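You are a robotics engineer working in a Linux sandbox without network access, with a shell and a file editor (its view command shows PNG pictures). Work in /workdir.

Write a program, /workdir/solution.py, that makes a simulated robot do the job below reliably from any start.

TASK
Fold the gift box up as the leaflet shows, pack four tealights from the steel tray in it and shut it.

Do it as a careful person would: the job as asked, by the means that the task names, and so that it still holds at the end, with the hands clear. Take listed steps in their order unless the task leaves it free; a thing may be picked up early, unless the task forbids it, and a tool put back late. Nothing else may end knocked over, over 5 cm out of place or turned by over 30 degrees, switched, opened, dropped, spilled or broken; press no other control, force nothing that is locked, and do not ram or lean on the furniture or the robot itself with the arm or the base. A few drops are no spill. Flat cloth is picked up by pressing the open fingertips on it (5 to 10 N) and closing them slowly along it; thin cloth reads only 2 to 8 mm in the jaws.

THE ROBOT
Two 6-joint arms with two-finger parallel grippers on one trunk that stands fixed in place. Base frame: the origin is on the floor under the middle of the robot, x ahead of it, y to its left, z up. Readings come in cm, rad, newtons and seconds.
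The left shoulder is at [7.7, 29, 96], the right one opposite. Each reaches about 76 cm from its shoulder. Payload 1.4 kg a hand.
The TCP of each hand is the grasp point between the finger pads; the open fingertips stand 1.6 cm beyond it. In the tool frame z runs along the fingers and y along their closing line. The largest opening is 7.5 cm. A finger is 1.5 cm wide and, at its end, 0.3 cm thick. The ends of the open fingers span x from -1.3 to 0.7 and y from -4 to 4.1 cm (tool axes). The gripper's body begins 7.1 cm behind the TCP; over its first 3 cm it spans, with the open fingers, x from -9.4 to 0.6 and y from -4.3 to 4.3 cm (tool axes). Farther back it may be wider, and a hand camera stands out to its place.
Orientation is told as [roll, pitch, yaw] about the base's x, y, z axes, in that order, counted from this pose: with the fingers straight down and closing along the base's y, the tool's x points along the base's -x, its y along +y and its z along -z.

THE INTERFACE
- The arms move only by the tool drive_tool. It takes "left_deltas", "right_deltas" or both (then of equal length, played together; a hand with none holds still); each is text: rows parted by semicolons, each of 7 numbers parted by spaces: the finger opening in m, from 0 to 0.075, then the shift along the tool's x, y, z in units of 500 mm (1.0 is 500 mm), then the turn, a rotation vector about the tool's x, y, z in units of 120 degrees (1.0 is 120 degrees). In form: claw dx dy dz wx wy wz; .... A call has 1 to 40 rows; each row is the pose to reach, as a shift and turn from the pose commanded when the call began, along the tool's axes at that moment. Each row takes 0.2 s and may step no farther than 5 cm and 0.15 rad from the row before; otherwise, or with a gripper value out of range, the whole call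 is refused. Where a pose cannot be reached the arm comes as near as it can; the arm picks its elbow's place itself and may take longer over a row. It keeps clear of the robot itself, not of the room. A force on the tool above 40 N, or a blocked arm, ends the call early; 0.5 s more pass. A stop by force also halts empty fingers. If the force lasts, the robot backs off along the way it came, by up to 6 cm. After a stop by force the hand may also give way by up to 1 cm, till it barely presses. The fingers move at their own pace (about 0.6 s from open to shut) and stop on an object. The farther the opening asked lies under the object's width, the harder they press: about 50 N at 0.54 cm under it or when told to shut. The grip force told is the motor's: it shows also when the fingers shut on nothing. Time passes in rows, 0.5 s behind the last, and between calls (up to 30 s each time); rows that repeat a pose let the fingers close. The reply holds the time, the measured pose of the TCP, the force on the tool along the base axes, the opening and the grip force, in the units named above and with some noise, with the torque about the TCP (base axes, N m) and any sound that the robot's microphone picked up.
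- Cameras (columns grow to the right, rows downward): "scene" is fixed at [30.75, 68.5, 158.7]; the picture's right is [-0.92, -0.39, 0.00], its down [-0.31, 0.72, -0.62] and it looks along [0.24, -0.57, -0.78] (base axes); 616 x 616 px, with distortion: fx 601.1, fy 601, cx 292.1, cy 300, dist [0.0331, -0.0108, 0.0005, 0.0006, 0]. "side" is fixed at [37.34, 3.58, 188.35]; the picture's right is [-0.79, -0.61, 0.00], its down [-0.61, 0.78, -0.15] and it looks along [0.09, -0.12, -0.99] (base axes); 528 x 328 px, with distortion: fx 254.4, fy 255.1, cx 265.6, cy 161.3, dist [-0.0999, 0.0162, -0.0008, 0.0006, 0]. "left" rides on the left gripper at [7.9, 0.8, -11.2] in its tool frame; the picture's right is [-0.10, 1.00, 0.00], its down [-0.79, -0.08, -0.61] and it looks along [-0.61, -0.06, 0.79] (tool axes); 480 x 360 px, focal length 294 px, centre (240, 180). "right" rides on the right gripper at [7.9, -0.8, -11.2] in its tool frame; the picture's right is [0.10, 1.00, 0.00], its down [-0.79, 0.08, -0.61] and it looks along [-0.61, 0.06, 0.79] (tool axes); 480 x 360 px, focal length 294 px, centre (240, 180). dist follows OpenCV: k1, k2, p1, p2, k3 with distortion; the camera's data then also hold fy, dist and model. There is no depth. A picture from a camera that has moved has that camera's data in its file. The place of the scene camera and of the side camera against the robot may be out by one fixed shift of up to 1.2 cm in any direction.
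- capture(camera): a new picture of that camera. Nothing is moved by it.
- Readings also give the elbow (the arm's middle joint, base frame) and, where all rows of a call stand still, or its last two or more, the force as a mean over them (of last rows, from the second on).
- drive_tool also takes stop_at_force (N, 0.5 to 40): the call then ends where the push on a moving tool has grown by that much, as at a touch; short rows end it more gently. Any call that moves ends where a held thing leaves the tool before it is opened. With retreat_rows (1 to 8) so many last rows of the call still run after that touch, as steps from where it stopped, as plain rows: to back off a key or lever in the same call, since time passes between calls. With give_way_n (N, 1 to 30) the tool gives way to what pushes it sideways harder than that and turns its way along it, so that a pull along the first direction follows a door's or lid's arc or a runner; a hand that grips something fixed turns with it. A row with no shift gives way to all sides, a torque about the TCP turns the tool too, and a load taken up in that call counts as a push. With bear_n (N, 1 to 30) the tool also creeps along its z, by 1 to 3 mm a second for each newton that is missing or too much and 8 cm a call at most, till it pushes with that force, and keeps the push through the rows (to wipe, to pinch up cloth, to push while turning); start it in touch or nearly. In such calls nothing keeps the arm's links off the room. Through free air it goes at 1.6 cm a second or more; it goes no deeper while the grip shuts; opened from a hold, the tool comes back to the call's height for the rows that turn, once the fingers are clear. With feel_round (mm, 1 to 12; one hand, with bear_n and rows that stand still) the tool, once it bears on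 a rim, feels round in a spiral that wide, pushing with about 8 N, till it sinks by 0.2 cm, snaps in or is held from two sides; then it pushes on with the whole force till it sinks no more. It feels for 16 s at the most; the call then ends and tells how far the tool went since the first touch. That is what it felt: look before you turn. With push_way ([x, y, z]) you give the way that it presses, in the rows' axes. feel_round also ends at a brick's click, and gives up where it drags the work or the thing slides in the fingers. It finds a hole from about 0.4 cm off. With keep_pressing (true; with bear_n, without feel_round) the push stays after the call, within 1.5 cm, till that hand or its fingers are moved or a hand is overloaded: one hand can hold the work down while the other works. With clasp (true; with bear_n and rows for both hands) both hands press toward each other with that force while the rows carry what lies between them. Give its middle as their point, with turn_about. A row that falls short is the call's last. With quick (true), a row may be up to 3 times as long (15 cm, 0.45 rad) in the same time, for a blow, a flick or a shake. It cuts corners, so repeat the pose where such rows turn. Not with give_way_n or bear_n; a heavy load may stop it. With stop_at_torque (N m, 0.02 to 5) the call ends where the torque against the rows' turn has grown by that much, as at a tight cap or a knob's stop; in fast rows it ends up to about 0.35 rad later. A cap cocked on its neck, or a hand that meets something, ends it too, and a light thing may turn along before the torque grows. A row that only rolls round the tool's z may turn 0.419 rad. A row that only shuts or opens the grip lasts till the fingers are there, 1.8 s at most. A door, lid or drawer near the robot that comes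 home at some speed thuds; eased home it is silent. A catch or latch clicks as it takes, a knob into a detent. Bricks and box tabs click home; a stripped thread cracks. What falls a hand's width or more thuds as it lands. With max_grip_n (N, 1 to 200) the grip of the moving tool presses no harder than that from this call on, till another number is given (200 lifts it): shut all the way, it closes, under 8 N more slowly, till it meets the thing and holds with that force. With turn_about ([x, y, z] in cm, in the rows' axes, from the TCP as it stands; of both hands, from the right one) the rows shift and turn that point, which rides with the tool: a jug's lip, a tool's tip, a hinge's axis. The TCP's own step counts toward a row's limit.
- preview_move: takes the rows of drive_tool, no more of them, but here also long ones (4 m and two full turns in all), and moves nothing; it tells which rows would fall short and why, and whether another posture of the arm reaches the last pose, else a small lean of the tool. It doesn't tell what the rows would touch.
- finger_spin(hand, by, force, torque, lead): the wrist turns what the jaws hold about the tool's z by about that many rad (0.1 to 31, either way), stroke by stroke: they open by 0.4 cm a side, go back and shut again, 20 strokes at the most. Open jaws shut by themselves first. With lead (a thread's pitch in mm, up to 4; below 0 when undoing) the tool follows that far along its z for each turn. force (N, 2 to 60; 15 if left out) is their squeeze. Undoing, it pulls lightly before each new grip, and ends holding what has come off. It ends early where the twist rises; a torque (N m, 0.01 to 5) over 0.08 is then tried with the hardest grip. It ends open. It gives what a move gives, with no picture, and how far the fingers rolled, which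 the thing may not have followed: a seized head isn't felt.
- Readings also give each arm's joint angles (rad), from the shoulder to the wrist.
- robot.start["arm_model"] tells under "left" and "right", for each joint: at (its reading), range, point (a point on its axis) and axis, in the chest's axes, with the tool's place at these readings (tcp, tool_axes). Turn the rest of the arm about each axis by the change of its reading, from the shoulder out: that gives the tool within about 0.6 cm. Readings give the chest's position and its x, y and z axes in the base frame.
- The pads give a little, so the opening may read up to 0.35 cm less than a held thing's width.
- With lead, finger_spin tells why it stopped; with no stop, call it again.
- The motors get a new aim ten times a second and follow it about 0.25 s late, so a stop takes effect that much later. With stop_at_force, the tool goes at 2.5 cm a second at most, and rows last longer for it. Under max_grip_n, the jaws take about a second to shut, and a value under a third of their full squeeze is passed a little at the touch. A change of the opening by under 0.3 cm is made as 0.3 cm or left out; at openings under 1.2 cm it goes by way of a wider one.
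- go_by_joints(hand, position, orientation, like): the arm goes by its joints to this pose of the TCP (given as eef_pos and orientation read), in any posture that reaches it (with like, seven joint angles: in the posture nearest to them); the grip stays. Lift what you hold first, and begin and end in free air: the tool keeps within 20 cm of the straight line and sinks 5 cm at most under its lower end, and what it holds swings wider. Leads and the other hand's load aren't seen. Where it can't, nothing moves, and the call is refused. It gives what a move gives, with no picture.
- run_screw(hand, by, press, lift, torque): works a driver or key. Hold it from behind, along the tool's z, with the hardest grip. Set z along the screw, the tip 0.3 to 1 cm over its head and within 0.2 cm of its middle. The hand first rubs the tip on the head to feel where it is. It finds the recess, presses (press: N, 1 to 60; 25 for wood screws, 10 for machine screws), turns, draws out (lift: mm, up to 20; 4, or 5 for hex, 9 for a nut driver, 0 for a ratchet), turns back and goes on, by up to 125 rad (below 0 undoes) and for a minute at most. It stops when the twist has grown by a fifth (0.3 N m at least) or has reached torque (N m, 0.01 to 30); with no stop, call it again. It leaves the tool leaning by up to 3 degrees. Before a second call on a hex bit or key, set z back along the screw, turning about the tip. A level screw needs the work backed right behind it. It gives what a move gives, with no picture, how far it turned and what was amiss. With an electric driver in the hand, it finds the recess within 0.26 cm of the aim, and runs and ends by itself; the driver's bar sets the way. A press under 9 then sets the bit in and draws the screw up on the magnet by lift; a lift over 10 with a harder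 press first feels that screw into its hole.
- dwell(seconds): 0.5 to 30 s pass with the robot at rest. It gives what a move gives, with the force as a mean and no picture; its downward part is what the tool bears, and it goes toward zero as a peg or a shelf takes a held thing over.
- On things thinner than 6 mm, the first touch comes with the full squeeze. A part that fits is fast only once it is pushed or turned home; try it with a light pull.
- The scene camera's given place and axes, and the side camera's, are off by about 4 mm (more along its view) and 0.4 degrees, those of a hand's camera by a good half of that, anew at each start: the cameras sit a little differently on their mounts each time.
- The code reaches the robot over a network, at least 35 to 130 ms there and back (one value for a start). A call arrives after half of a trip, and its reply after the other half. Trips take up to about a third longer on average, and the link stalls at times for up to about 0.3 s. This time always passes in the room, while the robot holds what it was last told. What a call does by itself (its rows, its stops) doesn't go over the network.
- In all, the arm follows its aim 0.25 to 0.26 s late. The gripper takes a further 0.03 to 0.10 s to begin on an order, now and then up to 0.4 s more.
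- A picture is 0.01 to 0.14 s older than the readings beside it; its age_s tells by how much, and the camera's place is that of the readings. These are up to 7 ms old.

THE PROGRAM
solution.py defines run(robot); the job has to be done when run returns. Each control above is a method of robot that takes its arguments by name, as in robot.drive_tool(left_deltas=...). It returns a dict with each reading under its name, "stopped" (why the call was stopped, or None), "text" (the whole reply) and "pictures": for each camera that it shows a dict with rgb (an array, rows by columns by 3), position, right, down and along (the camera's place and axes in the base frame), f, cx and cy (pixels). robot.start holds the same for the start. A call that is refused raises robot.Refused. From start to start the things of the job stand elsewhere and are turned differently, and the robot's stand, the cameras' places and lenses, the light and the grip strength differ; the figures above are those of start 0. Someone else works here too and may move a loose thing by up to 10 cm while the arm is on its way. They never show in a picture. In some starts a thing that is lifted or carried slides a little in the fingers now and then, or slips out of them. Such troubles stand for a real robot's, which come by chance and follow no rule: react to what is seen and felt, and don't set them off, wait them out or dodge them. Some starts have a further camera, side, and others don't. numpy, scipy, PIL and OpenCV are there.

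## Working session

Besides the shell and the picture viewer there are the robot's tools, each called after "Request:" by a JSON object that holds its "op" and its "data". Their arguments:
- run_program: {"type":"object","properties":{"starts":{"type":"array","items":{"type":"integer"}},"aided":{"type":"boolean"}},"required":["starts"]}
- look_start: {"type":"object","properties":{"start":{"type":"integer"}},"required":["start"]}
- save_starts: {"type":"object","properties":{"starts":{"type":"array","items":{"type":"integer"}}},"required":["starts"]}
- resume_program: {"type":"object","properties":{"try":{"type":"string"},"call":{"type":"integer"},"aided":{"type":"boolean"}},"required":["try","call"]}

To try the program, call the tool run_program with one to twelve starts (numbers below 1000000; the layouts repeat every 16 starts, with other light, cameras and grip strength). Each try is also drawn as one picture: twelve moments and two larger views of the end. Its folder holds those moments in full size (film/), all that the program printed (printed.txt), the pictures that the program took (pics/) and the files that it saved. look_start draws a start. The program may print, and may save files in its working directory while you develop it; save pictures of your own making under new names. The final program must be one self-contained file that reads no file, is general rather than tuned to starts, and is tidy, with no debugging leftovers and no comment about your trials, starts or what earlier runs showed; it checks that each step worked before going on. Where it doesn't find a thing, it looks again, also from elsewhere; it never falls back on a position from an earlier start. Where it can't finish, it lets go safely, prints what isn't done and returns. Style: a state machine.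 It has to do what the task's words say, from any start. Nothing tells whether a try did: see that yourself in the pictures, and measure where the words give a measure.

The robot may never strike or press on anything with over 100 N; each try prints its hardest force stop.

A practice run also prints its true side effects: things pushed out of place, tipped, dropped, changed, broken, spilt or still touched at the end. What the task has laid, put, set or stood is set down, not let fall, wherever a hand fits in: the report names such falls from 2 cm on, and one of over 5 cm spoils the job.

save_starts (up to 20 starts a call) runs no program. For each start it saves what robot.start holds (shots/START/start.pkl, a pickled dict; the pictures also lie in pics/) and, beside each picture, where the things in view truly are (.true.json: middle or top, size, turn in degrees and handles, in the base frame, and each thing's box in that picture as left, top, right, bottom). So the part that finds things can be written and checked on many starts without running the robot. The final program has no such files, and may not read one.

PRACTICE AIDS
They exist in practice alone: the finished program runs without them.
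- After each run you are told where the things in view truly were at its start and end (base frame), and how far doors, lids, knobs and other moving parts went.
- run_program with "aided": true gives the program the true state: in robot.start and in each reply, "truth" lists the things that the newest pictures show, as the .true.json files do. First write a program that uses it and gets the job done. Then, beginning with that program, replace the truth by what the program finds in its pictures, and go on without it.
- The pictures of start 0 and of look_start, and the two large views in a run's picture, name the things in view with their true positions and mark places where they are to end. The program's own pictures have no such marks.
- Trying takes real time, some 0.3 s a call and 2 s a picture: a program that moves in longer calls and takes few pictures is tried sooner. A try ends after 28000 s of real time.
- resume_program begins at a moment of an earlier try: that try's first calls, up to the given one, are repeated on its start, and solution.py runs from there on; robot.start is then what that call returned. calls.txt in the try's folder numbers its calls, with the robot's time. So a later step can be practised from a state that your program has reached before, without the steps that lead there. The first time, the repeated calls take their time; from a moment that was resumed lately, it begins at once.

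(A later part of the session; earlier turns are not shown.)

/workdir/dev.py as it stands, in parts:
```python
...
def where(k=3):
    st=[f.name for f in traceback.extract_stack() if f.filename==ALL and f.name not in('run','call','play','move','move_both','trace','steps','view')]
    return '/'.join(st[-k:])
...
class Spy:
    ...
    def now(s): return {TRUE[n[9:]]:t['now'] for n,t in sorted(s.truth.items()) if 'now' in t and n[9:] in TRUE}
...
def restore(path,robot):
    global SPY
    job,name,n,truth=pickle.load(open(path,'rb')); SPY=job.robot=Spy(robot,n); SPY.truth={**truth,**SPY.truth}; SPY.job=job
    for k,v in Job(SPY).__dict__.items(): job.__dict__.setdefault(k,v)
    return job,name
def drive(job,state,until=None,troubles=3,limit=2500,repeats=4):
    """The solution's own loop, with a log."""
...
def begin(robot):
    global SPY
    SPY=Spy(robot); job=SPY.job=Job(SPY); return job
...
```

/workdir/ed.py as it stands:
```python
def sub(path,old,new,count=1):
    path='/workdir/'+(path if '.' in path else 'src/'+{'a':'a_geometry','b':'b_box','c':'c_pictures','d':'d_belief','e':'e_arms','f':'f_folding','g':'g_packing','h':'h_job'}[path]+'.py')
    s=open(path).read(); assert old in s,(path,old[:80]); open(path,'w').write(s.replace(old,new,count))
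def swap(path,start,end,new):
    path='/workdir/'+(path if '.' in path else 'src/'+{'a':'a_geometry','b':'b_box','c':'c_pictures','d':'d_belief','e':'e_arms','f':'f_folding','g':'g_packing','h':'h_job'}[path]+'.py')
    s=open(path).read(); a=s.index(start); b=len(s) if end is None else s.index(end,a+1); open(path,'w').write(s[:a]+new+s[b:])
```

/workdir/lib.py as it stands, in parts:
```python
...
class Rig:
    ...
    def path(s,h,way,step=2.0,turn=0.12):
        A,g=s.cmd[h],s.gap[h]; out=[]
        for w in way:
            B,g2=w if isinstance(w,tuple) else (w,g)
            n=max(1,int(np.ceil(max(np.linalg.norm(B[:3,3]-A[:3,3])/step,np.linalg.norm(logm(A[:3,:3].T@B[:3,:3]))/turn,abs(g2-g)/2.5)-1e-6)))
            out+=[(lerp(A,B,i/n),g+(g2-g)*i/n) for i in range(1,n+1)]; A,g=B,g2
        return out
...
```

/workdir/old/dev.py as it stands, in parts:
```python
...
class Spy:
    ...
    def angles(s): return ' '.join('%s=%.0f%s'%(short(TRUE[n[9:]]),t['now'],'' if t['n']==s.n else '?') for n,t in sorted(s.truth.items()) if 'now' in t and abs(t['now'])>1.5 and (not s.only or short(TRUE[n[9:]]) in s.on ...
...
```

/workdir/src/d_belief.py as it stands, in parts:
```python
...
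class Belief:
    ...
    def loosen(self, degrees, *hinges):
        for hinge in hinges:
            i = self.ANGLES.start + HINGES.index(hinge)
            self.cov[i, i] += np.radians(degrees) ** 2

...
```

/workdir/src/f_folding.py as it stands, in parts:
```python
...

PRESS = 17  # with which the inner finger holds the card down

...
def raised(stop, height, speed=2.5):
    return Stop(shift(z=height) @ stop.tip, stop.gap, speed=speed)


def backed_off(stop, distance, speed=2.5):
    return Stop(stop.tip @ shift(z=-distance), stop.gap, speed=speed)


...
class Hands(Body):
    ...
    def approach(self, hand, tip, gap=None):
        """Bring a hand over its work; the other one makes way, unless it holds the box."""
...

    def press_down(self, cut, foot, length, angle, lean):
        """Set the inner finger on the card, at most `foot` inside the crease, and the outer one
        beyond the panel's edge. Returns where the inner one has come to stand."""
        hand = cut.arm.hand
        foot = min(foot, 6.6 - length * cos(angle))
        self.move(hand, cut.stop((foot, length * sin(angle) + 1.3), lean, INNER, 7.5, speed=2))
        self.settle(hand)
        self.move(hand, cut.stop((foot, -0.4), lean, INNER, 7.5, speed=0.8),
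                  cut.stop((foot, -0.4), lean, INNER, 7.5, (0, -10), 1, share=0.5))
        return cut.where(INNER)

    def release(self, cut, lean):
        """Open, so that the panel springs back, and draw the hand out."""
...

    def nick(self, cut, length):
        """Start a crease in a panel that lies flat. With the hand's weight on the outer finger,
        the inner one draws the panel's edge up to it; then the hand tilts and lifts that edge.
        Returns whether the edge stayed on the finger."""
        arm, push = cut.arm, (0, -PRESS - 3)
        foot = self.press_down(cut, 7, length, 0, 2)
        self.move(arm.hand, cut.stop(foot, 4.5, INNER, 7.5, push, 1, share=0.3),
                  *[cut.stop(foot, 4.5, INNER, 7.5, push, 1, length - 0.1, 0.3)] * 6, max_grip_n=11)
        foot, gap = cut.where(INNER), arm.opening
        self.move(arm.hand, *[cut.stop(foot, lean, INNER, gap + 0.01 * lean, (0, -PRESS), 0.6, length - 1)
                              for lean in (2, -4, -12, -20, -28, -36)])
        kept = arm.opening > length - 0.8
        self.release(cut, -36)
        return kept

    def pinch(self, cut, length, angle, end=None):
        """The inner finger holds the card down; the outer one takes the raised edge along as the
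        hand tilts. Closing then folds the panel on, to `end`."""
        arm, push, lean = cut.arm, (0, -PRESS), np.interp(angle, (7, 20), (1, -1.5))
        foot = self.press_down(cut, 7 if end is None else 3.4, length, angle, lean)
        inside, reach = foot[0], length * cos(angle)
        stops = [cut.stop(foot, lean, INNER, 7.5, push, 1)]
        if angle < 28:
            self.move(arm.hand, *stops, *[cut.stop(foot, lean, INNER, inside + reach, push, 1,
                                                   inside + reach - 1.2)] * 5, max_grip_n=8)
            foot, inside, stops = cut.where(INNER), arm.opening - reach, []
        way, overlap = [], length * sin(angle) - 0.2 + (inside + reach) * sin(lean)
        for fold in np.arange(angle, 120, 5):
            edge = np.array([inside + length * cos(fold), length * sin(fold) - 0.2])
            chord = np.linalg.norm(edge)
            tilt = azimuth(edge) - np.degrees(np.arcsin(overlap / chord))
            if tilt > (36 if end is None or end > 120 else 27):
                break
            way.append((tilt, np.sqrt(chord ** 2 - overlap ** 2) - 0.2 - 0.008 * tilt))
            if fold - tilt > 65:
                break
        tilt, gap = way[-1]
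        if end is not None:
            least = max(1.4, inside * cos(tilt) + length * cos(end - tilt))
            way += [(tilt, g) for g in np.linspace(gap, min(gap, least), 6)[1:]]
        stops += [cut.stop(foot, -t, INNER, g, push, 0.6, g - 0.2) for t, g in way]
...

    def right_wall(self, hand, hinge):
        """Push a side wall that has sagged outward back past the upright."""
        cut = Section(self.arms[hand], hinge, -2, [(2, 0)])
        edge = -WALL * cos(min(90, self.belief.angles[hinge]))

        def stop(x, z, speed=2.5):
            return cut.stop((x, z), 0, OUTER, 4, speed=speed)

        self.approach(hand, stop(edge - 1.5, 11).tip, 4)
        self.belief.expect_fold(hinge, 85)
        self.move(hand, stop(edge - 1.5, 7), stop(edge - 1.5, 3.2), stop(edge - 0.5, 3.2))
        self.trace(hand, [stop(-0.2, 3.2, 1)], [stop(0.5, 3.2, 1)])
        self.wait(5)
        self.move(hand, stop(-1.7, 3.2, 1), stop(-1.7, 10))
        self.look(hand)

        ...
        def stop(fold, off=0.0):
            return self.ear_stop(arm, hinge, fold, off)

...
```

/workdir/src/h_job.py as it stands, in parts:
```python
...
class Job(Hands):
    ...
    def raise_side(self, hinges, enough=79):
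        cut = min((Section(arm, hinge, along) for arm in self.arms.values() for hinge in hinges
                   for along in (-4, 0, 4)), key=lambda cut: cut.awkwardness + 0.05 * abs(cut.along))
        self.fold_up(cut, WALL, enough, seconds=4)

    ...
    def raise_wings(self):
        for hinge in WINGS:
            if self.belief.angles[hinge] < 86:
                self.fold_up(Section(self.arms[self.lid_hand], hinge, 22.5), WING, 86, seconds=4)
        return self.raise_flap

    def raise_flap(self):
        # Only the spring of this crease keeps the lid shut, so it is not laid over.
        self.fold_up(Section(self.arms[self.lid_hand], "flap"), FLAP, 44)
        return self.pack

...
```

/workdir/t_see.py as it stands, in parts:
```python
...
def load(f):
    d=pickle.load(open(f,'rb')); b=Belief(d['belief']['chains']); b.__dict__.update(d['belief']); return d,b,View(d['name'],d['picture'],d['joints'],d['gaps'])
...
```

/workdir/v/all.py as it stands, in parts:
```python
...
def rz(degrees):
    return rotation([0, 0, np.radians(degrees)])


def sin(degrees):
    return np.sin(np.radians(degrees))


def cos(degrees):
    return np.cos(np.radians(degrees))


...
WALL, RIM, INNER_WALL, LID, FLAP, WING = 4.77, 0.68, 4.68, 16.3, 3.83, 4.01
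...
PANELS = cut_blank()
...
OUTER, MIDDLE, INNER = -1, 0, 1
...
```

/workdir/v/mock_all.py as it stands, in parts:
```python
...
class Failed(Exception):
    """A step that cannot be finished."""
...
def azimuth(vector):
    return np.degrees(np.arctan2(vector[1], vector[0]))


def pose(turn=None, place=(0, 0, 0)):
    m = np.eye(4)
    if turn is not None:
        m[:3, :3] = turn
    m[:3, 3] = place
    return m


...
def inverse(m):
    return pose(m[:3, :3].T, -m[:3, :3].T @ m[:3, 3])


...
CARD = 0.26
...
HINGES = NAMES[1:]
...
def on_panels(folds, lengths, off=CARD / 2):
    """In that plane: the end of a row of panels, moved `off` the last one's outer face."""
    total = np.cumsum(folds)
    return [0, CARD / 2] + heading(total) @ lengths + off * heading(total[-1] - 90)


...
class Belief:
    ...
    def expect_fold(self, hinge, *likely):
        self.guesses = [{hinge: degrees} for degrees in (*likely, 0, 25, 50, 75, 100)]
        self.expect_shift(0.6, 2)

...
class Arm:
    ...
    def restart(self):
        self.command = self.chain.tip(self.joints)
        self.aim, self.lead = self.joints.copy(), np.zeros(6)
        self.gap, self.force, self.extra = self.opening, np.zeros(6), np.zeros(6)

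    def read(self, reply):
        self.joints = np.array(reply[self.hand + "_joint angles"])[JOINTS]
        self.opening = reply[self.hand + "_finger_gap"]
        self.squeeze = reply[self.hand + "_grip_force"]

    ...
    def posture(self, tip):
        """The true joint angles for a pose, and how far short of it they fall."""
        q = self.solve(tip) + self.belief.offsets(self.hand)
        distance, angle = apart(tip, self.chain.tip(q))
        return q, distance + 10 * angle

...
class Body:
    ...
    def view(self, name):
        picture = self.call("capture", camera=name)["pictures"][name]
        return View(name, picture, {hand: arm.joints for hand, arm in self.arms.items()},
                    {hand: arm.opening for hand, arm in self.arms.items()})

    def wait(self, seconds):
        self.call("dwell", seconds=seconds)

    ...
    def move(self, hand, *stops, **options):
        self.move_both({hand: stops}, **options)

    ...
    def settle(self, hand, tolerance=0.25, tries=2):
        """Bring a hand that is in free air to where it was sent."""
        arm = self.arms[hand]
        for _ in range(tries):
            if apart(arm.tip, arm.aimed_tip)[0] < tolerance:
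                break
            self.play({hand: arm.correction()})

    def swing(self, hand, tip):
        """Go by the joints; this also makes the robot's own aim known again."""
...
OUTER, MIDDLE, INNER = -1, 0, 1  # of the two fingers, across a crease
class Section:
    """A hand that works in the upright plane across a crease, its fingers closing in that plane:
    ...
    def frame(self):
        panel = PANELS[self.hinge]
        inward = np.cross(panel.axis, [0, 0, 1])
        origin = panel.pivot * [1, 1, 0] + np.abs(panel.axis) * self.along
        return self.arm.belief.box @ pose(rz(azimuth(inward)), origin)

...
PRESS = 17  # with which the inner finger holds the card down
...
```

```bash
cd /workdir && cat >> dev.py <<'EOF'
def at_look(run,n,robot):
    """Resume at call n-1 of a run, where call n was a look."""
    cps=[p for p in sorted(glob.glob('/workdir/runs/%s/cp/*.pkl'%run),key=lambda p:int(os.path.basename(p).split('_')[0])) if int(os.path.basename(p).split('_')[0])<n]
    job,name=restore(cps[-1],robot); SPY.n=n-1
    look=pickle.load(open('/workdir/runs/%s/looks/%03d.pkl'%(run,n),'rb')); job.belief.__dict__.update(look['belief'])
    for h,arm in job.arms.items():
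        arm.read(robot.start); arm.restart(); arm.chain=job.belief.chains[h] if hasattr(job.belief,'chains') else arm.chain
    job.parked.discard(look['name'])
    return job,name
EOF
sed -n 1,60p src/d_belief.py
```

```text
# ---------------------------------------------------------------- belief

WORKSPACE = (45, 10, 74)  # the middle of the search, at the usual height of a table


class Belief:
    """An iterated Kalman filter over the box's place, its creases, the table's height,
    and the errors of the joint readings and of the cameras' mounts."""

    PLACE, TABLE, ANGLES, JITTER = slice(0, 3), 3, slice(4, 18), slice(18, 24)
    OFFSETS = {"left": slice(24, 30), "right": slice(30, 36)}
    MOUNTS = {"left": slice(36, 42), "right": slice(42, 48),
              "scene": slice(48, 54), "side": slice(54, 60)}
    JITTER_SPREAD = [0.1] * 3 + [0.004] * 3

    def __init__(self, chains):
        self.chains = chains
        self.guesses = [{}]  # sets of angles that the last deed may have left, the likeliest first
        self.x = np.zeros(60)
        self.x[:4] = WORKSPACE[0], WORKSPACE[1], 0, WORKSPACE[2]
        spread = np.zeros(60)
        spread[self.PLACE], spread[self.TABLE] = [2, 2, 0.05], 2.0
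        spread[self.ANGLES], spread[self.JITTER] = 0.002, self.JITTER_SPREAD
        for hand in HANDS:
            spread[self.OFFSETS[hand]] = np.radians([1.0, 2.0, 2.5, 3.5, 2.0, 2.5])
            spread[self.MOUNTS[hand]] = [0.2, 0.2, 0.3] + [0.005] * 3
        for name in ("scene", "side"):
            spread[self.MOUNTS[name]] = [0.8, 0.8, 1.0] + [0.007] * 3
        self.cov = np.diag(spread ** 2)

    # -- what is believed

    @property
    def table(self):
        return self.x[self.TABLE]

    @property
    def box(self):
        return pose(rotation([0, 0, self.x[2]]), [self.x[0], self.x[1], self.table])

    @property
    def angles(self):
        return dict(zip(HINGES, np.degrees(self.x[self.ANGLES])))

    def poses(self):
        return panel_poses(self.box, self.angles)

    def doubt(self, hinge):
        i = self.ANGLES.start + HINGES.index(hinge)
        return np.degrees(np.sqrt(self.cov[i, i]))

    def offsets(self, hand):
        return self.x[self.OFFSETS[hand]]

    def camera(self, view):
        """The camera's pose, and how each unknown would move it."""
        twists = np.zeros((len(self.x), 6))
        mount, jitter = self.x[self.MOUNTS[view.name]], self.x[self.JITTER]
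```

```bash
cd /workdir && cat > ex3.py <<'EOF'
from dev import *
import dev
def lean_of(cut):
    m=inverse(cut.frame)@cut.arm.tip; y=m[:3,1]*cut.sense; return np.degrees(np.arcsin(y[2]))
class Watch:
    def __init__(s,job,cut,hinges=None):
        s.job,s.cut,s.spy=job,cut,job.robot; s.h=hinges or [cut.hinge]; s.b0=s.crease(); s.x0=None
    def crease(s):
        b=s.spy.truth['gift box']; B=pose(rz(b['yaw']),(*b['centre'][:2],74)); p=PANELS[s.cut.hinge]
        return (inverse(s.cut.frame)@B@np.r_[p.pivot*[1,1,0]+np.abs(p.axis)*s.cut.along,1])[0]
    def __call__(s,tag=''):
        a=s.cut.arm; w=s.cut.where(INNER); now=s.spy.now(); f=s.cut.frame[:3,:3].T@np.array(s.spy.last[a.hand+'_force'])
        print('%s th%.0f tilt%.0f in(%.2f,%.2f) box%+.1f g%.2f N%.1f F(%.0f,%.0f)'%(tag,sum(now[h] for h in s.h),-lean_of(s.cut),*w,s.crease()-s.b0,a.opening,a.squeeze,f[0],f[2]))
def pinch(job,cut,length,angle,F,P,tmax=36,step=1,lean=-1,out=0):
    arm,push=cut.arm,(0,-P); W=Watch(job,cut); H=arm.hand
    foot=job.press_down(cut,7,length,angle,lean); W('down')
    inside,reach=foot[0],length*cos(angle)
    job.move(H,cut.stop(foot,lean,INNER,7.5,push,1),*[cut.stop(foot,lean,INNER,inside+reach,push,1,inside+reach-2)]*5,max_grip_n=F); W('catch')
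    job.move(H,*[cut.stop(foot,lean,INNER,inside+reach,push,1,inside+reach-2)]*4); W('catch')
    foot,inside=cut.where(INNER),arm.opening-reach
    way,overlap=[],length*sin(angle)-0.2+(inside+reach)*sin(lean)
    for fold in np.arange(angle,120,5):
        edge=np.array([inside+length*cos(fold),length*sin(fold)-0.2]); chord=np.linalg.norm(edge)
        tilt=azimuth(edge)-np.degrees(np.arcsin(overlap/chord))
        if tilt>tmax: break
        way.append((tilt,np.sqrt(chord**2-overlap**2)-0.2-0.008*tilt,fold))
    for i in range(0,len(way),step):
        job.move(H,*[cut.stop(foot,-t,INNER,g,(-out*sin(t),-P),0.6,max(1.4,g-2)) for t,g,f in way[i:i+step]],max_grip_n=F)
        t,g,f=way[i:i+step][-1]; W('want th%.0f t%.0f g%.1f:'%(f,t,g))
    job.release(cut,-t); W('rest')
def setup(robot,run,n,hinge,along=0):
    job,_=at_look(run,n,robot); job.work_place=None
    cut=Section(job.arms['left'],hinge,along); job.swing('left',cut.stop(job.HOVER,gap=7.5).tip); job.look('left'); return job,cut
EOF
cat > solution.py <<'EOF'
import sys; sys.path.insert(0,'/workdir')
from ex3 import *
def run(robot):
    job,cut=setup(robot,'072_start8',159,'side-')
    pinch(job,cut,WALL,15,3,20)
    job.belief.expect_fold('side-',28,15); job.look('left')
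    pinch(job,cut,WALL,job.belief.angles['side-'],3,20)
EOF
```

```text
(no output)
```

Request:
{"op": "resume_program", "data": {"try": "072_start8", "call": 158, "aided": true}}

```text
start 8: the program ran to its end; ended at 313 s after 37 calls; force stops 1, the hardest at 40 N; side effects: gift tray was pushed out of place; picture: runs/073_start8/film.png
truly, at the start (base frame, cm): gift box middle [49.7, 36.2, 74.1], turned -156.0 degrees; tealight middle [48.1, -16.2, 75.4], turned 110.0 degrees; gift box inside top [49.8, 36.0, 74.3], turned -156.0 degrees; tealight middle [42.8, -22.4, 75.4], turned 90.0 degrees; tealight middle [49.7, -28.2, 75.4], turned 50.0 degrees; tealight middle [55.0, -22.0, 75.4], turned 70.0 degrees; steel tray middle [48.9, -22.2, 74.6], turned -130.0 degrees; gift box right back ear middle [44.5, 21.8, 74.1], turned to 0.0 degrees (shut 90.0, open 0.0); gift box right lid wing middle [49.7, 12.2, 74.1], turned to 0.0 degrees (shut 90.0, open 0.0); gift box right side middle [40.0, 31.9, 74.1], turned to -0.0 degrees (shut 90.0, open 0.0); gift box back wall middle [54.1, 26.0, 74.1], turned to -0.0 degrees (shut 90.0, open 0.0); gift box lid middle [58.4, 16.3, 74.1], turned to 0.0 degrees (shut 90.0, open 0.0); gift box right front ear middle [35.6, 42.2, 74.1], turned to -0.0 degrees (shut 90.0, open 0.0); gift box lid flap middle [62.4, 7.1, 74.1], turned to 0.0 degrees (shut 90.0, open 0.0)
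truly, at the end (base frame, cm): gift box middle [40.4, 22.1, 74.2], turned -179.0 degrees; tealight middle [40.6, -35.7, 75.4], turned 149.0 degrees; gift box inside top [40.5, 22.0, 74.3], turned -179.0 degrees; tealight middle [40.3, -44.3, 75.4], turned 129.0 degrees; tealight middle [49.4, -44.4, 75.4], turned 89.0 degrees; tealight middle [49.5, -36.2, 75.4], turned 109.0 degrees; gift box left side middle [50.9, 22.4, 74.9], turned to 18.2 degrees (shut 90.0, open 0.0); gift box left front ear middle [50.6, 33.6, 74.9], turned to 0.0 degrees (shut 90.0, open 0.0); gift box left back ear middle [51.1, 11.3, 74.9], turned to 0.7 degrees (shut 90.0, open 0.0); gift box front wall middle [40.2, 33.2, 74.2], turned to 0.1 degrees (shut 90.0, open 0.0); gift box back wall middle [40.7, 11.1, 74.2], turned to -0.0 degrees (shut 90.0, open 0.0); gift box wall top middle [40.2, 36.0, 74.2], turned to -0.0 degrees (shut 90.0, open 0.0); gift box right side middle [31.0, 21.9, 76.2], turned to 57.6 degrees (shut 90.0, open 0.0); gift box inner wall middle [40.1, 38.7, 74.2], turned to 0.0 degrees (shut 90.0, open 0.0); gift box left lid wing middle [50.5, 0.4, 74.2], turned to 0.3 degrees (shut 90.0, open 0.0); gift box right front ear middle [30.8, 33.2, 76.2], turned to -0.0 degrees (shut 90.0, open 0.0)
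truly, parts that move: gift box right back ear turns from 90 (shut) to 0 (open) degrees: 0 at the start, 0 to 0.5 on the way, 0.4 at the end; gift box right lid wing turns from 90 (shut) to 0 (open) degrees: 0 at the start, 0 to 0.1 on the way, 0.1 at the end; gift box right side turns from 90 (shut) to 0 (open) degrees: -0 at the start, -0 to 115.4 on the way, 57.6 at the end; gift box back wall turns from 90 (shut) to 0 (open) degrees: -0 at the start, -0.2 to 0.6 on the way, -0 at the end; gift box lid turns from 90 (shut) to 0 (open) degrees: 0 at the start, 0 to 0.2 on the way, 0.2 at the end; gift box right front ear turns from 90 (shut) to 0 (open) degrees: -0 at the start, -0 to 0.1 on the way, -0 at the end; gift box lid flap turns from 90 (shut) to 0 (open) degrees: 0 at the start, 0 to 0 on the way, 0 at the end; gift box front wall turns from 90 (shut) to 0 (open) degrees: -0 at the start, -0 to 0.2 on the way, 0.1 at the end
```

```bash
cd /workdir && cat runs/073_start8/log.txt | cut -c1-160
```

```text
[160] look le 175/157 x1 box 1.3 -0.3 0 z0.0 | s+=58~1(58) s-=16~3(15)
down th15 tilt1 in(2.14,-0.03) box+0.0 g7.48 N0.1 F(1,10)
catch th16 tilt1 in(1.95,-0.05) box+0.0 g6.36 N6.3 F(-1,18)
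catch th16 tilt1 in(1.98,-0.11) box+0.0 g6.36 N6.7 F(2,18)
want th15 t1 g6.2: th16 tilt1 in(1.99,-0.12) box+0.0 g6.36 N6.0 F(-4,19)
want th20 t5 g6.1: th21 tilt5 in(2.02,-0.04) box+0.0 g6.32 N4.0 F(-4,18)
want th25 t8 g6.0: th26 tilt9 in(1.76,-0.01) box+0.1 g6.00 N1.5 F(-2,17)
want th30 t12 g5.9: th29 tilt13 in(1.62,-0.04) box+0.2 g5.66 N3.4 F(-3,18)
want th35 t16 g5.8: th23 tilt17 in(1.07,-0.00) box+0.7 g4.76 N0.2 F(-3,14)
want th40 t19 g5.7: th26 tilt21 in(0.98,-0.02) box+0.8 g4.44 N6.5 F(-3,16)
want th45 t23 g5.6: th29 tilt24 in(1.14,-0.07) box+0.8 g4.44 N6.9 F(-4,16)
want th50 t27 g5.4: th33 tilt27 in(1.30,-0.15) box+0.8 g4.44 N7.2 F(-4,16)
want th55 t30 g5.3: th37 tilt31 in(1.41,-0.24) box+0.8 g4.44 N6.7 F(-4,14)
want th60 t34 g5.2: th40 tilt35 in(1.36,-0.19) box+0.8 g4.42 N6.5 F(-5,11)
rest th15 tilt4 in(1.15,8.68) box+0.7 g7.26 N0.0 F(7,-1)
[178] look le 177/143 x1 box 1.1 -0.2 0 z0.1 |
down th15 tilt0 in(2.24,-0.10) box+0.0 g7.24 N0.1 F(2,10)
catch th16 tilt1 in(2.24,-0.13) box+0.0 g6.76 N6.4 F(-1,17)
catch th16 tilt1 in(2.22,-0.15) box+0.0 g6.76 N7.5 F(-3,18)
want th16 t1 g6.6: th16 tilt1 in(2.21,-0.11) box+0.0 g6.76 N7.3 F(-5,18)
want th21 t4 g6.5: th21 tilt5 in(2.26,-0.13) box+0.0 g6.72 N5.2 F(-3,18)
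want th26 t8 g6.4: th26 tilt8 in(2.07,-0.14) box+0.1 g6.38 N5.9 F(-4,16)
want th31 t11 g6.3: th31 tilt11 in(2.02,-0.06) box+0.1 g6.32 N3.9 F(-3,18)
want th36 t15 g6.2: th31 tilt16 in(1.79,-0.09) box+0.3 g5.90 N4.8 F(-3,18)
want th41 t18 g6.1: th36 tilt19 in(1.84,-0.12) box+0.3 g5.86 N2.4 F(-3,18)
want th46 t21 g5.9: th37 tilt23 in(1.75,-0.13) box+0.4 g5.52 N4.7 F(-4,17)
want th51 t25 g5.8: th41 tilt25 in(2.02,-0.25) box+0.4 g5.48 N2.1 F(-3,16)
want th56 t28 g5.6: th18 tilt29 in(1.41,-0.10) box+1.0 g3.58 N0.1 F(-5,10)
want th61 t32 g5.5: th18 tilt31 in(1.62,-0.30) box+1.0 g3.28 N0.1 F(-5,13)
want th66 t35 g5.3: th18 tilt35 in(1.59,-0.27) box+1.0 g3.04 N0.1 F(-5,12)
rest th18 tilt4 in(1.03,8.74) box+0.9 g7.28 N0.2 F(7,-1)
```

```bash
cd /workdir && cat >> ex3.py <<'EOF'
def scoop(job,cut,length,angle,P,lean=0,folds=(20,24,28,33,40,50,62,75,90),step=1,z0=0.15):
    arm=cut.arm; W=Watch(job,cut); H=arm.hand
    E=lambda f:on_panels([f],[length])
    v=(E(angle)[1]-z0)/cos(lean); down=np.array([sin(lean),-cos(lean)])
    tip=lambda f:E(f)+v*down
    gap=lambda f:min(length*cos(f+lean)+0.3,v*cos(f+lean)/sin(f+lean)+CARD/sin(f+lean))
    t0=tip(angle); g0=gap(angle); print('v %.2f g0 %.2f'%(v,g0))
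    job.move(H,cut.stop(t0+(-1,2.5),lean,OUTER,g0+2,speed=2)); job.settle(H)
    job.move(H,cut.stop(t0+(-1,-0.5),lean,OUTER,g0+2,speed=0.8),cut.stop(t0+(-1,-0.5),lean,OUTER,g0+2,(0,-P),1,share=0)); W('down')
    dz=cut.where(OUTER)[1]-0.2 if lean<2 else cut.where(OUTER)[1]; print('dz %.2f'%dz)
    job.move(H,*[cut.stop(t0+(0,dz),lean,OUTER,g0,(0,-P),0.4,share=0)]*2); W('catch')
    folds=[f for f in folds if angle+2<f<=90-lean]
    for i in range(0,len(folds),step):
        job.move(H,*[cut.stop(tip(f)+(0,dz),lean,OUTER,gap(f),(0,-P),0.3,share=0) for f in folds[i:i+step]])
        f=folds[i:i+step][-1]; W('want th%.0f g%.1f in(%.1f,%.1f):'%(f,gap(f),tip(f)[0]+gap(f),tip(f)[1]+dz))
    return W
EOF
cat > solution.py <<'EOF'
import sys; sys.path.insert(0,'/workdir')
from ex3 import *
def run(robot):
    job,cut=setup(robot,'072_start8',159,'side-')
    W=scoop(job,cut,WALL,15,4)
    job.view('scene'); job.view('left')
EOF
```

```text
(no output)
```

Request:
{"op": "resume_program", "data": {"try": "072_start8", "call": 158, "aided": true}}

```text
start 8: the program ran to its end; ended at 281 s after 16 calls; force stops 0; side effects: gift tray was pushed out of place; picture: runs/074_start8/film.png
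truly, at the start (base frame, cm): gift box middle [49.7, 36.2, 74.1], turned -156.0 degrees; tealight middle [48.1, -16.2, 75.4], turned 110.0 degrees; gift box inside top [49.8, 36.0, 74.3], turned -156.0 degrees; tealight middle [42.8, -22.4, 75.4], turned 90.0 degrees; tealight middle [49.7, -28.2, 75.4], turned 50.0 degrees; tealight middle [55.0, -22.0, 75.4], turned 70.0 degrees; steel tray middle [48.9, -22.2, 74.6], turned -130.0 degrees; gift box right back ear middle [44.5, 21.8, 74.1], turned to 0.0 degrees (shut 90.0, open 0.0); gift box right lid wing middle [49.7, 12.2, 74.1], turned to 0.0 degrees (shut 90.0, open 0.0); gift box right side middle [40.0, 31.9, 74.1], turned to -0.0 degrees (shut 90.0, open 0.0); gift box back wall middle [54.1, 26.0, 74.1], turned to -0.0 degrees (shut 90.0, open 0.0); gift box lid middle [58.4, 16.3, 74.1], turned to 0.0 degrees (shut 90.0, open 0.0); gift box right front ear middle [35.6, 42.2, 74.1], turned to -0.0 degrees (shut 90.0, open 0.0); gift box lid flap middle [62.4, 7.1, 74.1], turned to 0.0 degrees (shut 90.0, open 0.0)
truly, at the end (base frame, cm): gift box middle [39.3, 22.3, 74.2], turned -176.0 degrees; tealight middle [40.6, -35.7, 75.4], turned 149.0 degrees; gift box inside top [39.3, 22.1, 74.3], turned -176.0 degrees; tealight middle [40.3, -44.3, 75.4], turned 129.0 degrees; tealight middle [49.4, -44.4, 75.4], turned 89.0 degrees; tealight middle [49.5, -36.2, 75.4], turned 109.0 degrees; gift box left side middle [49.8, 22.9, 74.7], turned to 12.1 degrees (shut 90.0, open 0.0); gift box left front ear middle [49.1, 34.1, 74.7], turned to 0.0 degrees (shut 90.0, open 0.0); gift box left back ear middle [50.5, 11.9, 74.7], turned to 0.7 degrees (shut 90.0, open 0.0); gift box front wall middle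 [38.6, 33.3, 74.2], turned to 0.0 degrees (shut 90.0, open 0.0); gift box back wall middle [40.0, 11.2, 74.2], turned to -0.0 degrees (shut 90.0, open 0.0); gift box wall top middle [38.5, 36.1, 74.2], turned to -0.0 degrees (shut 90.0, open 0.0); gift box inner wall middle [38.3, 38.7, 74.2], turned to 0.0 degrees (shut 90.0, open 0.0); gift box right side middle [29.9, 21.7, 76.2], turned to 57.7 degrees (shut 90.0, open 0.0); gift box left lid wing middle [50.2, 1.0, 74.2], turned to 0.3 degrees (shut 90.0, open 0.0); gift box right front ear middle [29.2, 32.9, 76.2], turned to -0.0 degrees (shut 90.0, open 0.0)
truly, parts that move: gift box right back ear turns from 90 (shut) to 0 (open) degrees: 0 at the start, 0 to 0.4 on the way, 0.4 at the end; gift box right lid wing turns from 90 (shut) to 0 (open) degrees: 0 at the start, 0 to 0 on the way, 0 at the end; gift box right side turns from 90 (shut) to 0 (open) degrees: -0 at the start, -0 to 58 on the way, 57.7 at the end; gift box back wall turns from 90 (shut) to 0 (open) degrees: -0 at the start, -0 to -0 on the way, -0 at the end; gift box lid turns from 90 (shut) to 0 (open) degrees: 0 at the start, 0 to 0 on the way, 0 at the end; gift box right front ear turns from 90 (shut) to 0 (open) degrees: -0 at the start, -0 to -0 on the way, -0 at the end; gift box lid flap turns from 90 (shut) to 0 (open) degrees: 0 at the start, 0 to 0 on the way, 0 at the end; gift box left side turns from 90 (shut) to 0 (open) degrees: 15.3 at the start, 10.7 to 16.2 on the way, 12.1 at the end
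```

```bash
cd /workdir && cat runs/074_start8/log.txt | cut -c1-160
```

```text
[160] look le 174/154 x1 box 1.3 -0.3 0 z0.0 | s+=58~1(58) s-=16~3(15)
v 1.09 g0 4.91
down th15 tilt-0 in(1.27,0.01) box+0.0 g6.80 N0.1 F(1,6)
dz -0.19
catch th16 tilt-0 in(0.45,0.06) box-0.1 g4.90 N0.6 F(1,1)
want th20 g3.8 in(-0.8,0.4): th13 tilt-0 in(-0.55,0.23) box+0.1 g3.76 N0.5 F(8,3)
want th24 g3.1 in(-1.3,0.7): th12 tilt-0 in(-1.18,0.37) box+0.2 g3.12 N0.1 F(6,2)
want th28 g2.6 in(-1.7,1.0): th12 tilt-0 in(-1.63,0.53) box+0.3 g2.52 N0.4 F(6,1)
want th33 g2.2 in(-1.9,1.3): th13 tilt-0 in(-1.89,0.67) box+0.4 g2.12 N0.8 F(-0,-0)
want th40 g1.7 in(-2.0,1.8): th12 tilt-0 in(-1.95,0.72) box+0.6 g1.84 N0.2 F(-8,0)
want th50 g1.3 in(-1.9,2.4): th11 tilt-1 in(-1.50,0.78) box+1.7 g1.24 N0.9 F(-8,-2)
want th62 g0.9 in(-1.5,3.0): th12 tilt-2 in(-0.87,1.10) box+2.7 g0.90 N0.1 F(-8,-1)
want th75 g0.6 in(-0.8,3.4): th12 tilt-2 in(0.01,1.76) box+2.7 g0.56 N0.0 F(-7,-1)
want th90 g0.3 in(0.1,3.6): th12 tilt-2 in(1.02,2.06) box+2.7 g0.32 N0.0 F(-7,-2)
```

```bash
cd /workdir && sed -i 's/scoop(job,cut,WALL,15,4)/scoop(job,cut,WALL,15,14)/' solution.py
```

```text
(no output)
```

Request:
{"op": "resume_program", "data": {"try": "072_start8", "call": 158, "aided": true}}

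```text
start 8: the program ran to its end; ended at 282 s after 16 calls; force stops 0; side effects: gift tray was pushed out of place; gift left side is still touched; picture: runs/075_start8/film.png
truly, at the start (base frame, cm): gift box middle [49.7, 36.2, 74.1], turned -156.0 degrees; tealight middle [48.1, -16.2, 75.4], turned 110.0 degrees; gift box inside top [49.8, 36.0, 74.3], turned -156.0 degrees; tealight middle [42.8, -22.4, 75.4], turned 90.0 degrees; tealight middle [49.7, -28.2, 75.4], turned 50.0 degrees; tealight middle [55.0, -22.0, 75.4], turned 70.0 degrees; steel tray middle [48.9, -22.2, 74.6], turned -130.0 degrees; gift box right back ear middle [44.5, 21.8, 74.1], turned to 0.0 degrees (shut 90.0, open 0.0); gift box right lid wing middle [49.7, 12.2, 74.1], turned to 0.0 degrees (shut 90.0, open 0.0); gift box right side middle [40.0, 31.9, 74.1], turned to -0.0 degrees (shut 90.0, open 0.0); gift box back wall middle [54.1, 26.0, 74.1], turned to -0.0 degrees (shut 90.0, open 0.0); gift box lid middle [58.4, 16.3, 74.1], turned to 0.0 degrees (shut 90.0, open 0.0); gift box right front ear middle [35.6, 42.2, 74.1], turned to -0.0 degrees (shut 90.0, open 0.0); gift box lid flap middle [62.4, 7.1, 74.1], turned to 0.0 degrees (shut 90.0, open 0.0)
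truly, at the end (base frame, cm): gift box middle [41.5, 22.4, 74.1], turned -180.0 degrees; tealight middle [40.6, -35.7, 75.4], turned 149.0 degrees; gift box inside top [41.5, 22.3, 74.3], turned -180.0 degrees; tealight middle [40.3, -44.3, 75.4], turned 129.0 degrees; tealight middle [49.4, -44.4, 75.4], turned 89.0 degrees; tealight middle [49.5, -36.2, 75.4], turned 109.0 degrees; gift box left side middle [50.0, 22.5, 76.5], turned to 81.4 degrees (shut 90.0, open 0.0); gift box left back ear middle [50.0, 11.5, 76.5], turned to 0.7 degrees (shut 90.0, open 0.0); gift box left front ear middle [49.9, 33.7, 76.5], turned to 0.0 degrees (shut 90.0, open 0.0); gift box front wall middle [41.4, 33.5, 74.2], turned to 0.2 degrees (shut 90.0, open 0.0); gift box back wall middle [41.6, 11.3, 74.1], turned to 0.0 degrees (shut 90.0, open 0.0); gift box wall top middle [41.4, 36.2, 74.2], turned to -0.0 degrees (shut 90.0, open 0.0); gift box right side middle [32.0, 22.3, 76.2], turned to 57.8 degrees (shut 90.0, open 0.0); gift box inner wall middle [41.3, 38.9, 74.2], turned to 0.0 degrees (shut 90.0, open 0.0); gift box right back ear middle [32.2, 11.3, 76.2], turned to 0.4 degrees (shut 90.0, open 0.0); gift box right front ear middle [31.9, 33.6, 76.2], turned to -0.0 degrees (shut 90.0, open 0.0)
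truly, parts that move: gift box right back ear turns from 90 (shut) to 0 (open) degrees: 0 at the start, 0 to 0.4 on the way, 0.4 at the end; gift box right lid wing turns from 90 (shut) to 0 (open) degrees: 0 at the start, 0 to 0 on the way, 0 at the end; gift box right side turns from 90 (shut) to 0 (open) degrees: -0 at the start, -0 to 58 on the way, 57.8 at the end; gift box back wall turns from 90 (shut) to 0 (open) degrees: -0 at the start, -0 to -0 on the way, 0 at the end; gift box lid turns from 90 (shut) to 0 (open) degrees: 0 at the start, 0 to 0 on the way, 0 at the end; gift box right front ear turns from 90 (shut) to 0 (open) degrees: -0 at the start, -0 to -0 on the way, -0 at the end; gift box lid flap turns from 90 (shut) to 0 (open) degrees: 0 at the start, 0 to 0 on the way, 0 at the end; gift box left side turns from 90 (shut) to 0 (open) degrees: 15.3 at the start, 15.3 to 81.5 on the way, 81.4 at the end
```

```bash
cd /workdir && cat runs/075_start8/log.txt | cut -c1-160
```

```text
[160] look le 173/156 x1 box 1.3 -0.2 0 z0.0 | s+=58~1(58) s-=16~3(15)
v 1.09 g0 4.91
down th15 tilt-0 in(1.40,-0.09) box+0.0 g6.80 N0.0 F(4,14)
dz -0.32
catch th17 tilt-1 in(0.78,-0.04) box+0.2 g4.96 N4.0 F(0,10)
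want th20 g3.8 in(-0.8,0.2): th20 tilt-1 in(-0.00,0.07) box+0.4 g3.88 N5.5 F(5,14)
want th24 g3.1 in(-1.3,0.5): th22 tilt-2 in(-0.40,0.25) box+0.4 g3.38 N15.1 F(6,14)
want th28 g2.6 in(-1.7,0.8): th25 tilt-2 in(-0.75,0.53) box+0.4 g2.92 N17.5 F(1,12)
want th33 g2.2 in(-1.9,1.2): th33 tilt-2 in(-1.19,1.06) box+0.4 g2.18 N16.2 F(3,8)
want th40 g1.7 in(-2.0,1.7): th34 tilt-1 in(-1.15,1.18) box+0.4 g2.12 N23.3 F(-4,10)
want th50 g1.3 in(-1.9,2.3): th42 tilt-1 in(-1.23,1.67) box+0.4 g1.62 N29.2 F(-7,11)
want th62 g0.9 in(-1.5,2.9): th52 tilt-1 in(-1.07,2.25) box+0.4 g1.18 N22.6 F(-3,10)
want th75 g0.6 in(-0.8,3.3): th59 tilt0 in(-0.84,2.57) box+0.4 g1.00 N29.8 F(-8,10)
want th90 g0.3 in(0.1,3.5): th82 tilt-0 in(0.45,2.97) box+0.5 g0.44 N9.7 F(-6,11)
```

```bash
cd /workdir && mkdir -p old/src_075 && cp src/*.py old/src_075/ && python - <<'EOF'
from ed import *
swap('f','    def press_down(','    def right_wall(','''    def nick(self, cut, length):
        """Start a crease in a panel that lies flat. The outer finger slides along the table up to
        the panel's edge. As the hand rolls over onto the inner one, the closing fingers keep that
        edge pressed to the pad, which lifts it."""
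        hand, inside = cut.arm.hand, 7.5 - length
        self.move(hand, cut.stop((-length - 1.2, 1.2), 4.5, OUTER, 7.5, speed=2))
        self.settle(hand)
        self.move(hand, cut.stop((-length - 1.2, -0.4), 4.5, OUTER, 7.5, speed=0.8),
                  cut.stop((-length - 1.2, -0.4), 4.5, OUTER, 7.5, (0, -7), 1),
                  cut.stop((-length + 0.3, -0.4), 4.5, OUTER, 7.5, (3, -7), 0.4))
        edge = cut.where(OUTER)
        crease = edge + (length, CARD)
        self.move(hand, cut.stop(edge, 4.5, OUTER, 7.5, (2, -PRESS), 1, share=0.5),
                  *[cut.stop(crease + (share * inside, 0), lean, INNER, length + share * inside,
                             (2, -PRESS), 0.15, share=weight)
                    for lean, share, weight in ((4, 0.9, 0), (0, 0.5, 1), (-5, 0.2, 1), (-12, 0, 1))],
                  *[cut.stop(crease, lean, INNER, length, (2, -PRESS), 0.5, length - less)
                    for lean, less in ((-20, 0.3), (-38, 0.5))], max_grip_n=30)
        self.release(cut, -38)

    def release(self, cut, lean):
        """Open, so that the panel springs back, and draw the hand out."""
        arm, foot = cut.arm, cut.where(INNER)
        arm.gap = arm.opening
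        free = cut.stop(foot + (0, 0.6), max(lean, -15), INNER, 7, speed=1)
        self.move(arm.hand, cut.stop(foot, lean, INNER, arm.gap, (0, -6), 1),
                  cut.stop(foot, lean, INNER, 7, (0, -4), 0.6), free, backed_off(free, 5),
                  cut.stop(self.HOVER, gap=7.5), max_grip_n=200)

    def scoop(self, cut, length, angle, end, seconds=0):
        """The outer finger takes a raised edge, the inner one climbs the panel's face as they
        close, until the panel stands between them. The hand then turns it on to `end`."""
        arm, depth = cut.arm, length * sin(angle)

        def forked(fold, off=0.0, press=15, speed=0.3):
            gap = min(length * cos(fold) + 0.3, (depth * cos(fold) + CARD) / sin(fold))
            return cut.stop(on_panels([fold], [length]) + (0.3 - off, -depth), 0, OUTER, min(7.5, gap + 1.6 * off),
                            (0, -press), speed, share=0)

        def gripped(fold, press=6, gap=0.0, speed=0.6):
            return cut.stop(on_panels([fold], [length - depth], 0), 90 - fold, gap=gap, force=(0, -press),
                            speed=speed)

        end = next(fold for fold in range(end, 90, -5) if fold <= 110 or arm.posture(gripped(fold).tip)[1] < 0.1)
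        above = forked(angle, 1.4, 0, 0.8)
        self.move(arm.hand, raised(above, depth + 1, 2))
        self.settle(arm.hand)
        self.move(arm.hand, raised(above, -0.4, 0.8), forked(angle, 1.4, 8, 1), forked(angle, 0.3, 8),
                  forked(angle), *[forked(fold) for fold in (13, 16, 20, 24, 28, 33, 40, 50, 62, 75) if fold > angle],
                  gripped(90, 10, speed=0.3), max_grip_n=45)
        folds = np.linspace(90, end, 4)
        self.move(arm.hand, *[gripped(fold) for fold in folds])
        if seconds:
            self.wait(seconds)
        self.move(arm.hand, *[gripped(fold, 3, speed=1) for fold in folds[::-1]], gripped(90, 0, 3),
                  gripped(90, 0, 7), cut.stop(self.HOVER, gap=7.5), max_grip_n=200)

    def flatten(self, cut, length, angle, least, seconds):
        """Lay a standing panel over on the card, so that it springs back to about upright."""
        hand, inside = cut.arm.hand, min(4.8, 6.6 - length * cos(angle))
        self.move(hand, cut.stop((inside, length * sin(angle) + 1.3), 0, INNER, 7.5, speed=2))
        self.settle(hand)
        self.move(hand, cut.stop((inside, -0.4), 0, INNER, 7.5, speed=0.8),
                  cut.stop((inside, -0.4), 0, INNER, 7.5, (0, -10), 1, share=0.5))
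        foot = cut.where(INNER)
        start = foot[0] + length * cos(angle - 5)
        stops = [cut.stop(foot, -tilt, INNER, gap, (push, -PRESS - push / 2), 0.6) for tilt, gap, push in zip(
            (5, 19, 32, 34, 34), np.linspace(start, least, 5), (0, 0, 2, 6, 8))]
        self.move(hand, cut.stop(foot, 0, INNER, 7.5, (0, -PRESS), 1), *stops, max_grip_n=25)
        self.wait(seconds)
        self.release(cut, -34)

    def fold_up(self, cut, length, enough, end=140, seconds=4):
        """Fold a panel, round after round, until it stays at `enough`. Card springs back,
        so it is turned as far as `end` and held there for some `seconds`."""
        hand, hinge, belief, least = cut.arm.hand, cut.hinge, self.belief, 1.5
        self.approach(hand, cut.stop((-1, 14)).tip)
        self.look(hand)
        self.move(hand, cut.stop(self.HOVER, gap=7.5))
        self.look(hand)
        for _ in range(8):
            angle = belief.angles[hinge]
            if angle >= enough:
                break
            belief.loosen(2, *[name for name in HINGES if PANELS[name].parent == hinge])
            if angle < 9:
                belief.expect_fold(hinge, 14, angle)
                self.nick(cut, length)
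            elif angle < 54:
                belief.expect_fold(hinge, 0.5 * end, angle)
                self.scoop(cut, length, angle, end, seconds)
            else:
                belief.expect_fold(hinge, 87, angle)
                self.flatten(cut, length, angle, least, seconds)
                least, seconds = 1.2, seconds + 4
            self.look(hand)
        if belief.angles[hinge] < enough:
            raise Failed(f"the {hinge} does not stay up")

''')
sub('f','PRESS = 17  #','PRESS = 19  #')
sub('h','self.fold_up(cut, WALL, enough, seconds=4)','self.fold_up(cut, WALL, enough)')
sub('h','WING, 86, seconds=4)','WING, 86)')
sub('h','FLAP, 44)','FLAP, 44, 110, 0)')
EOF
sed -n '/def expect_fold/,/def see/p' src/d_belief.py | head -60; cat mock.py | head -70
```

```text
    def expect_fold(self, hinge, *likely):
        self.guesses = [{hinge: degrees} for degrees in (*likely, 0, 25, 50, 75, 100)]
        self.expect_shift(0.6, 2)

    def loosen(self, degrees, *hinges):
        for hinge in hinges:
            i = self.ANGLES.start + HINGES.index(hinge)
            self.cov[i, i] += np.radians(degrees) ** 2

    def expect_shift(self, spread, degrees):
        self.cov[:3, :3] += np.diag([spread, spread, np.radians(degrees)]) ** 2

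    def expect_box(self, box, spread, degrees):
        self.x[self.PLACE] = box[0, 3], box[1, 3], np.arctan2(box[1, 0], box[0, 0])
        self.expect_shift(spread, degrees)

    # -- what is measured

    def measure(self, jacobian, residual, noise):
        jacobian = np.atleast_2d(jacobian)
        total = jacobian @ self.cov @ jacobian.T + noise ** 2 * np.eye(len(jacobian))
        gain = np.linalg.solve(total, jacobian @ self.cov).T
        self.x += gain @ np.atleast_1d(residual)
        self.cov -= gain @ jacobian @ self.cov
        self.cov = (self.cov + self.cov.T) / 2

    def see_fingertips(self, view):
"""Kinematic mock: catches exceptions, shortfalls and clearances."""
import glob,pickle,json,time,sys,traceback
exec(compile(''.join(open(f).read() for f in sorted(glob.glob('/workdir/src/*.py'))),'/workdir/v/mock_all.py','exec'))
open('/workdir/v/mock_all.py','w').write(''.join(open(f).read() for f in sorted(glob.glob('/workdir/src/*.py'))))
np.set_printoptions(linewidth=200,suppress=True,precision=1)
from collections import defaultdict
def where():
    st=[f.name for f in traceback.extract_stack() if f.filename.endswith('mock_all.py') and f.name not in('run','call','play','move','move_both','trace','steps','<dictcomp>','<listcomp>')]
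    return '/'.join(st[:3])
class Fake:
    class Refused(Exception): pass
    def __init__(s,k):
        s.start=pickle.load(open(f'shots/{k}/start.pkl','rb')); st=s.start
        chest=pose(np.array(st['chest axes']).T,st['chest position'])
        s.ch={h:Chain(st['arm_model'][h],chest) for h in HANDS}
        s.q={h:np.array(st[h+'_joint angles'])[JOINTS] for h in HANDS}; s.gap={h:7.5 for h in HANDS}
        s.cmd={h:s.ch[h].tip(s.q[h]) for h in HANDS}; s.n=0; s.t=0; s.pics=0; s.worst=defaultdict(dict); s.time=Counter()
        s.tr={}
        for f in glob.glob(f'shots/{k}/pics/*.true.json'):
            for t in json.load(open(f))['things']: s.tr[t['name']]=t
    def note(s,kind,v,lim,sign=1):
        if sign*v>sign*lim:
            w=where(); s.worst[w][kind]=sign*max(sign*v,sign*s.worst[w].get(kind,v))
    def reply(s):
        s.n+=1; r={'stopped':None,'text':''}
        for h in HANDS:
            q=s.job.arms[h].aim if hasattr(s,'job') else s.q[h]
            r[h+'_joint angles']=np.insert(q,2,0).tolist(); r[h+'_finger_gap']=s.gap[h]; r[h+'_grip_force']=10
        return r
    def check(s):
        sp={h:arm_spheres(s.ch[h],s.q[h]) for h in HANDS}
        s.note('arms',clearance(sp['left'],sp['right']),1.5,-1)
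        if s.n>0: s.note('wrist_y',apply(s.ch['right'].tip(s.q['right']),WRIST)[1],-38.7,-1)
        for h in HANDS:
            c,r=sp[h]; c=c[:13]; r=r[:13]
            d=np.linalg.norm(np.maximum(0,np.maximum([-20,-36,87]-c,c-[14.5,36,93])),axis=1)-r
            s.note('chest',d.min(),1.5,-1)
    def drive_tool(s,**a):
        rows={h:[np.array(r.split(),float) for r in a[h+'_deltas'].split(';')] for h in HANDS if h+'_deltas' in a}
        org={h:s.cmd[h]@inverse(TIP) for h in rows}; n=len(next(iter(rows.values()))); assert n<=40
        for i in range(n):
            for h in rows:
                r=rows[h][i]; m=org[h]@pose(rotation(r[4:]*np.radians(120)),r[1:4]*50)@TIP
                d,an=apart(m@inverse(TIP),s.cmd[h]@inverse(TIP)); assert d<5 and an<.15,(d,an)
                s.cmd[h]=m; s.q[h]=s.ch[h].solve(m,s.q[h],*s.ch[h].limits.T); d,an=apart(m,s.ch[h].tip(s.q[h])); s.note('cmdshort',d+10*an,0.3)
                s.gap[h]=r[0]*100
                if 'slide_tray' in where() and s.gap[h]<0.2: s.gap[h]=0.2
                if 'tealight' in where() and s.gap[h]<1: s.gap[h]=4.7
            s.check()
        dt=0.2*n+0.65; s.t+=dt; s.time[where().split('/')[0]]+=dt
        return s.reply()
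    def go_by_joints(s,hand,position,orientation,like):
        q0=s.q[hand]; q1=np.array(like)[JOINTS]; be=s.job.belief
        for u in np.linspace(0,1,8):
            s.q[hand]=q0+u*(q1-q0); s.check()
            c,r=arm_spheres(s.ch[hand],s.q[hand]); card=np.vstack([apply(m,PANELS[n].samples) for n,m in be.poses().items()])
            s.note('swingcard',clearance((c,r),(card,0)),1.0,-1)
        s.cmd[hand]=s.ch[hand].tip(q1); s.job.arms[hand].aim=q1
        dt=1+np.abs(q1-q0).max()/0.7; s.t+=dt; s.time[where().split('/')[0]]+=dt
        return s.reply()
    def dwell(s,seconds): s.t+=seconds; s.time[where().split('/')[0]]+=seconds; return s.reply()
    def capture(s,camera): s.n+=1; s.pics+=1; return {'pictures':{camera:s.start['pictures'][camera]}}
_steps=Arm.steps
def steps(self,stops):
    out=_steps(self,stops); q=self.aim
    for st in stops:
        q=self.solve(st.tip,q); d,an=apart(st.tip,self.chain.tip(q)); F.note('short_cm',d,0.3); F.note('short_deg',np.degrees(an),4)
    return out
Arm.steps=steps
def see(self,view):
```

```bash
cd /workdir && cat > solution.py <<'EOF'
import sys; sys.path.insert(0,'/workdir')
import dev
def run(robot):
    job=dev.begin(robot); dev.drive(job,job.find_things,until='fold_front_ears',troubles=1)
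EOF
sed -n 70,130p mock.py
```

```text
def see(self,view):
    for h,a in self.guesses[0].items(): self.expect_angle(h,a+(12 if h=='front' and a==47 else 0)*0,1)
    self.guesses=[{}]; return True
Belief.see=see; Belief.see_fingertips=lambda s,v:None
Belief.search=lambda s,v,r,t: pose(rz(F.tr['gift box']['yaw']),[*F.tr['gift box']['centre'][:2],74])
class V:
    def __init__(s,name,*a): s.name=name
    def find_tealights(s,cam,h):
        if h>78: return []
        return [p for p in F.lights]
View=V; Belief.camera=lambda s,v:(np.eye(4),None)
def find_tray(view,cam,near,table):
    t=azimuth(F.tray[:,0]); t+=90*round((azimuth(near[:,0])-t)/90); return pose(rz(t),F.tray[:3,3])
_slide=Hands.slide_tray
def slide(s,hand,goal):
    t=s.tray; _slide(s,hand,goal); M=goal@inverse(t); F.lights=[apply(M,p) if np.linalg.norm(p-F.tray[:3,3])<10 else p for p in F.lights]; F.tray=M@F.tray
Hands.slide_tray=slide
_set=Hands.set_tealight
def sett(s,hand,place):
    _set(s,hand,place); F.lights.pop(int(np.argmin([s.arms['right'].radius(p)+99*(np.linalg.norm(p-F.tray[:3,3])>10) for p in F.lights]))); F.lights.append(apply(s.belief.box,place))
Hands.set_tealight=sett
_pinch=Hands.pinch
_init=Job.__init__
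def init(s,r): _init(s,r); F.job=s
Job.__init__=init
Hands.pinch=lambda s,*a,**k:(_pinch(s,*a,**k),True)[1]
_rec=Job.recover
def rec(s,t): print('   trouble',t); _rec(s,t)
Job.recover=rec
_play=Body.play
def play(s,rows,*a,**k):
    _play(s,rows,*a,**k)
    if where().endswith('pinch'):
        for h in rows: s.arms[h].opening=min(7.5,s.arms[h].opening+2)
Body.play=play
TR=[(49,-22),(42.6,-14),(35.5,-32.5),(38.8,-24.4),(35.7,-35.3),(36.9,-13.6),(46.7,-8.1),(52,-29),(48.9,-22.2),(56,-29),(42.9,-30.3),(35,-13.3),(53,-12),(49.6,-8.4),(41.9,-10.8),(52.1,-15.3)]
for k in map(int,sys.argv[1:]):
    F=Fake(k); g=F.tr.get('steel tray',dict(centre=TR[k],yaw=20)); F.tray=pose(rz(g['yaw']),[*g['centre'][:2],74.4]); F.lights=[apply(F.tray,[a*4.2,b*4.4,1.7]) for a in(1,-1) for b in(1,-1)]
    t=time.time(); run(F)
    print('== layout',k,'calls',F.n,'pics',F.pics,'robot s %.0f'%F.t,'cpu %.0f'%(time.time()-t),'goal',F.job.goal[:2,3])
    for w,d in F.worst.items(): print('    ',w,{a:round(float(b),1) for a,b in d.items()})
print({k:int(v) for k,v in F.time.items()})
```

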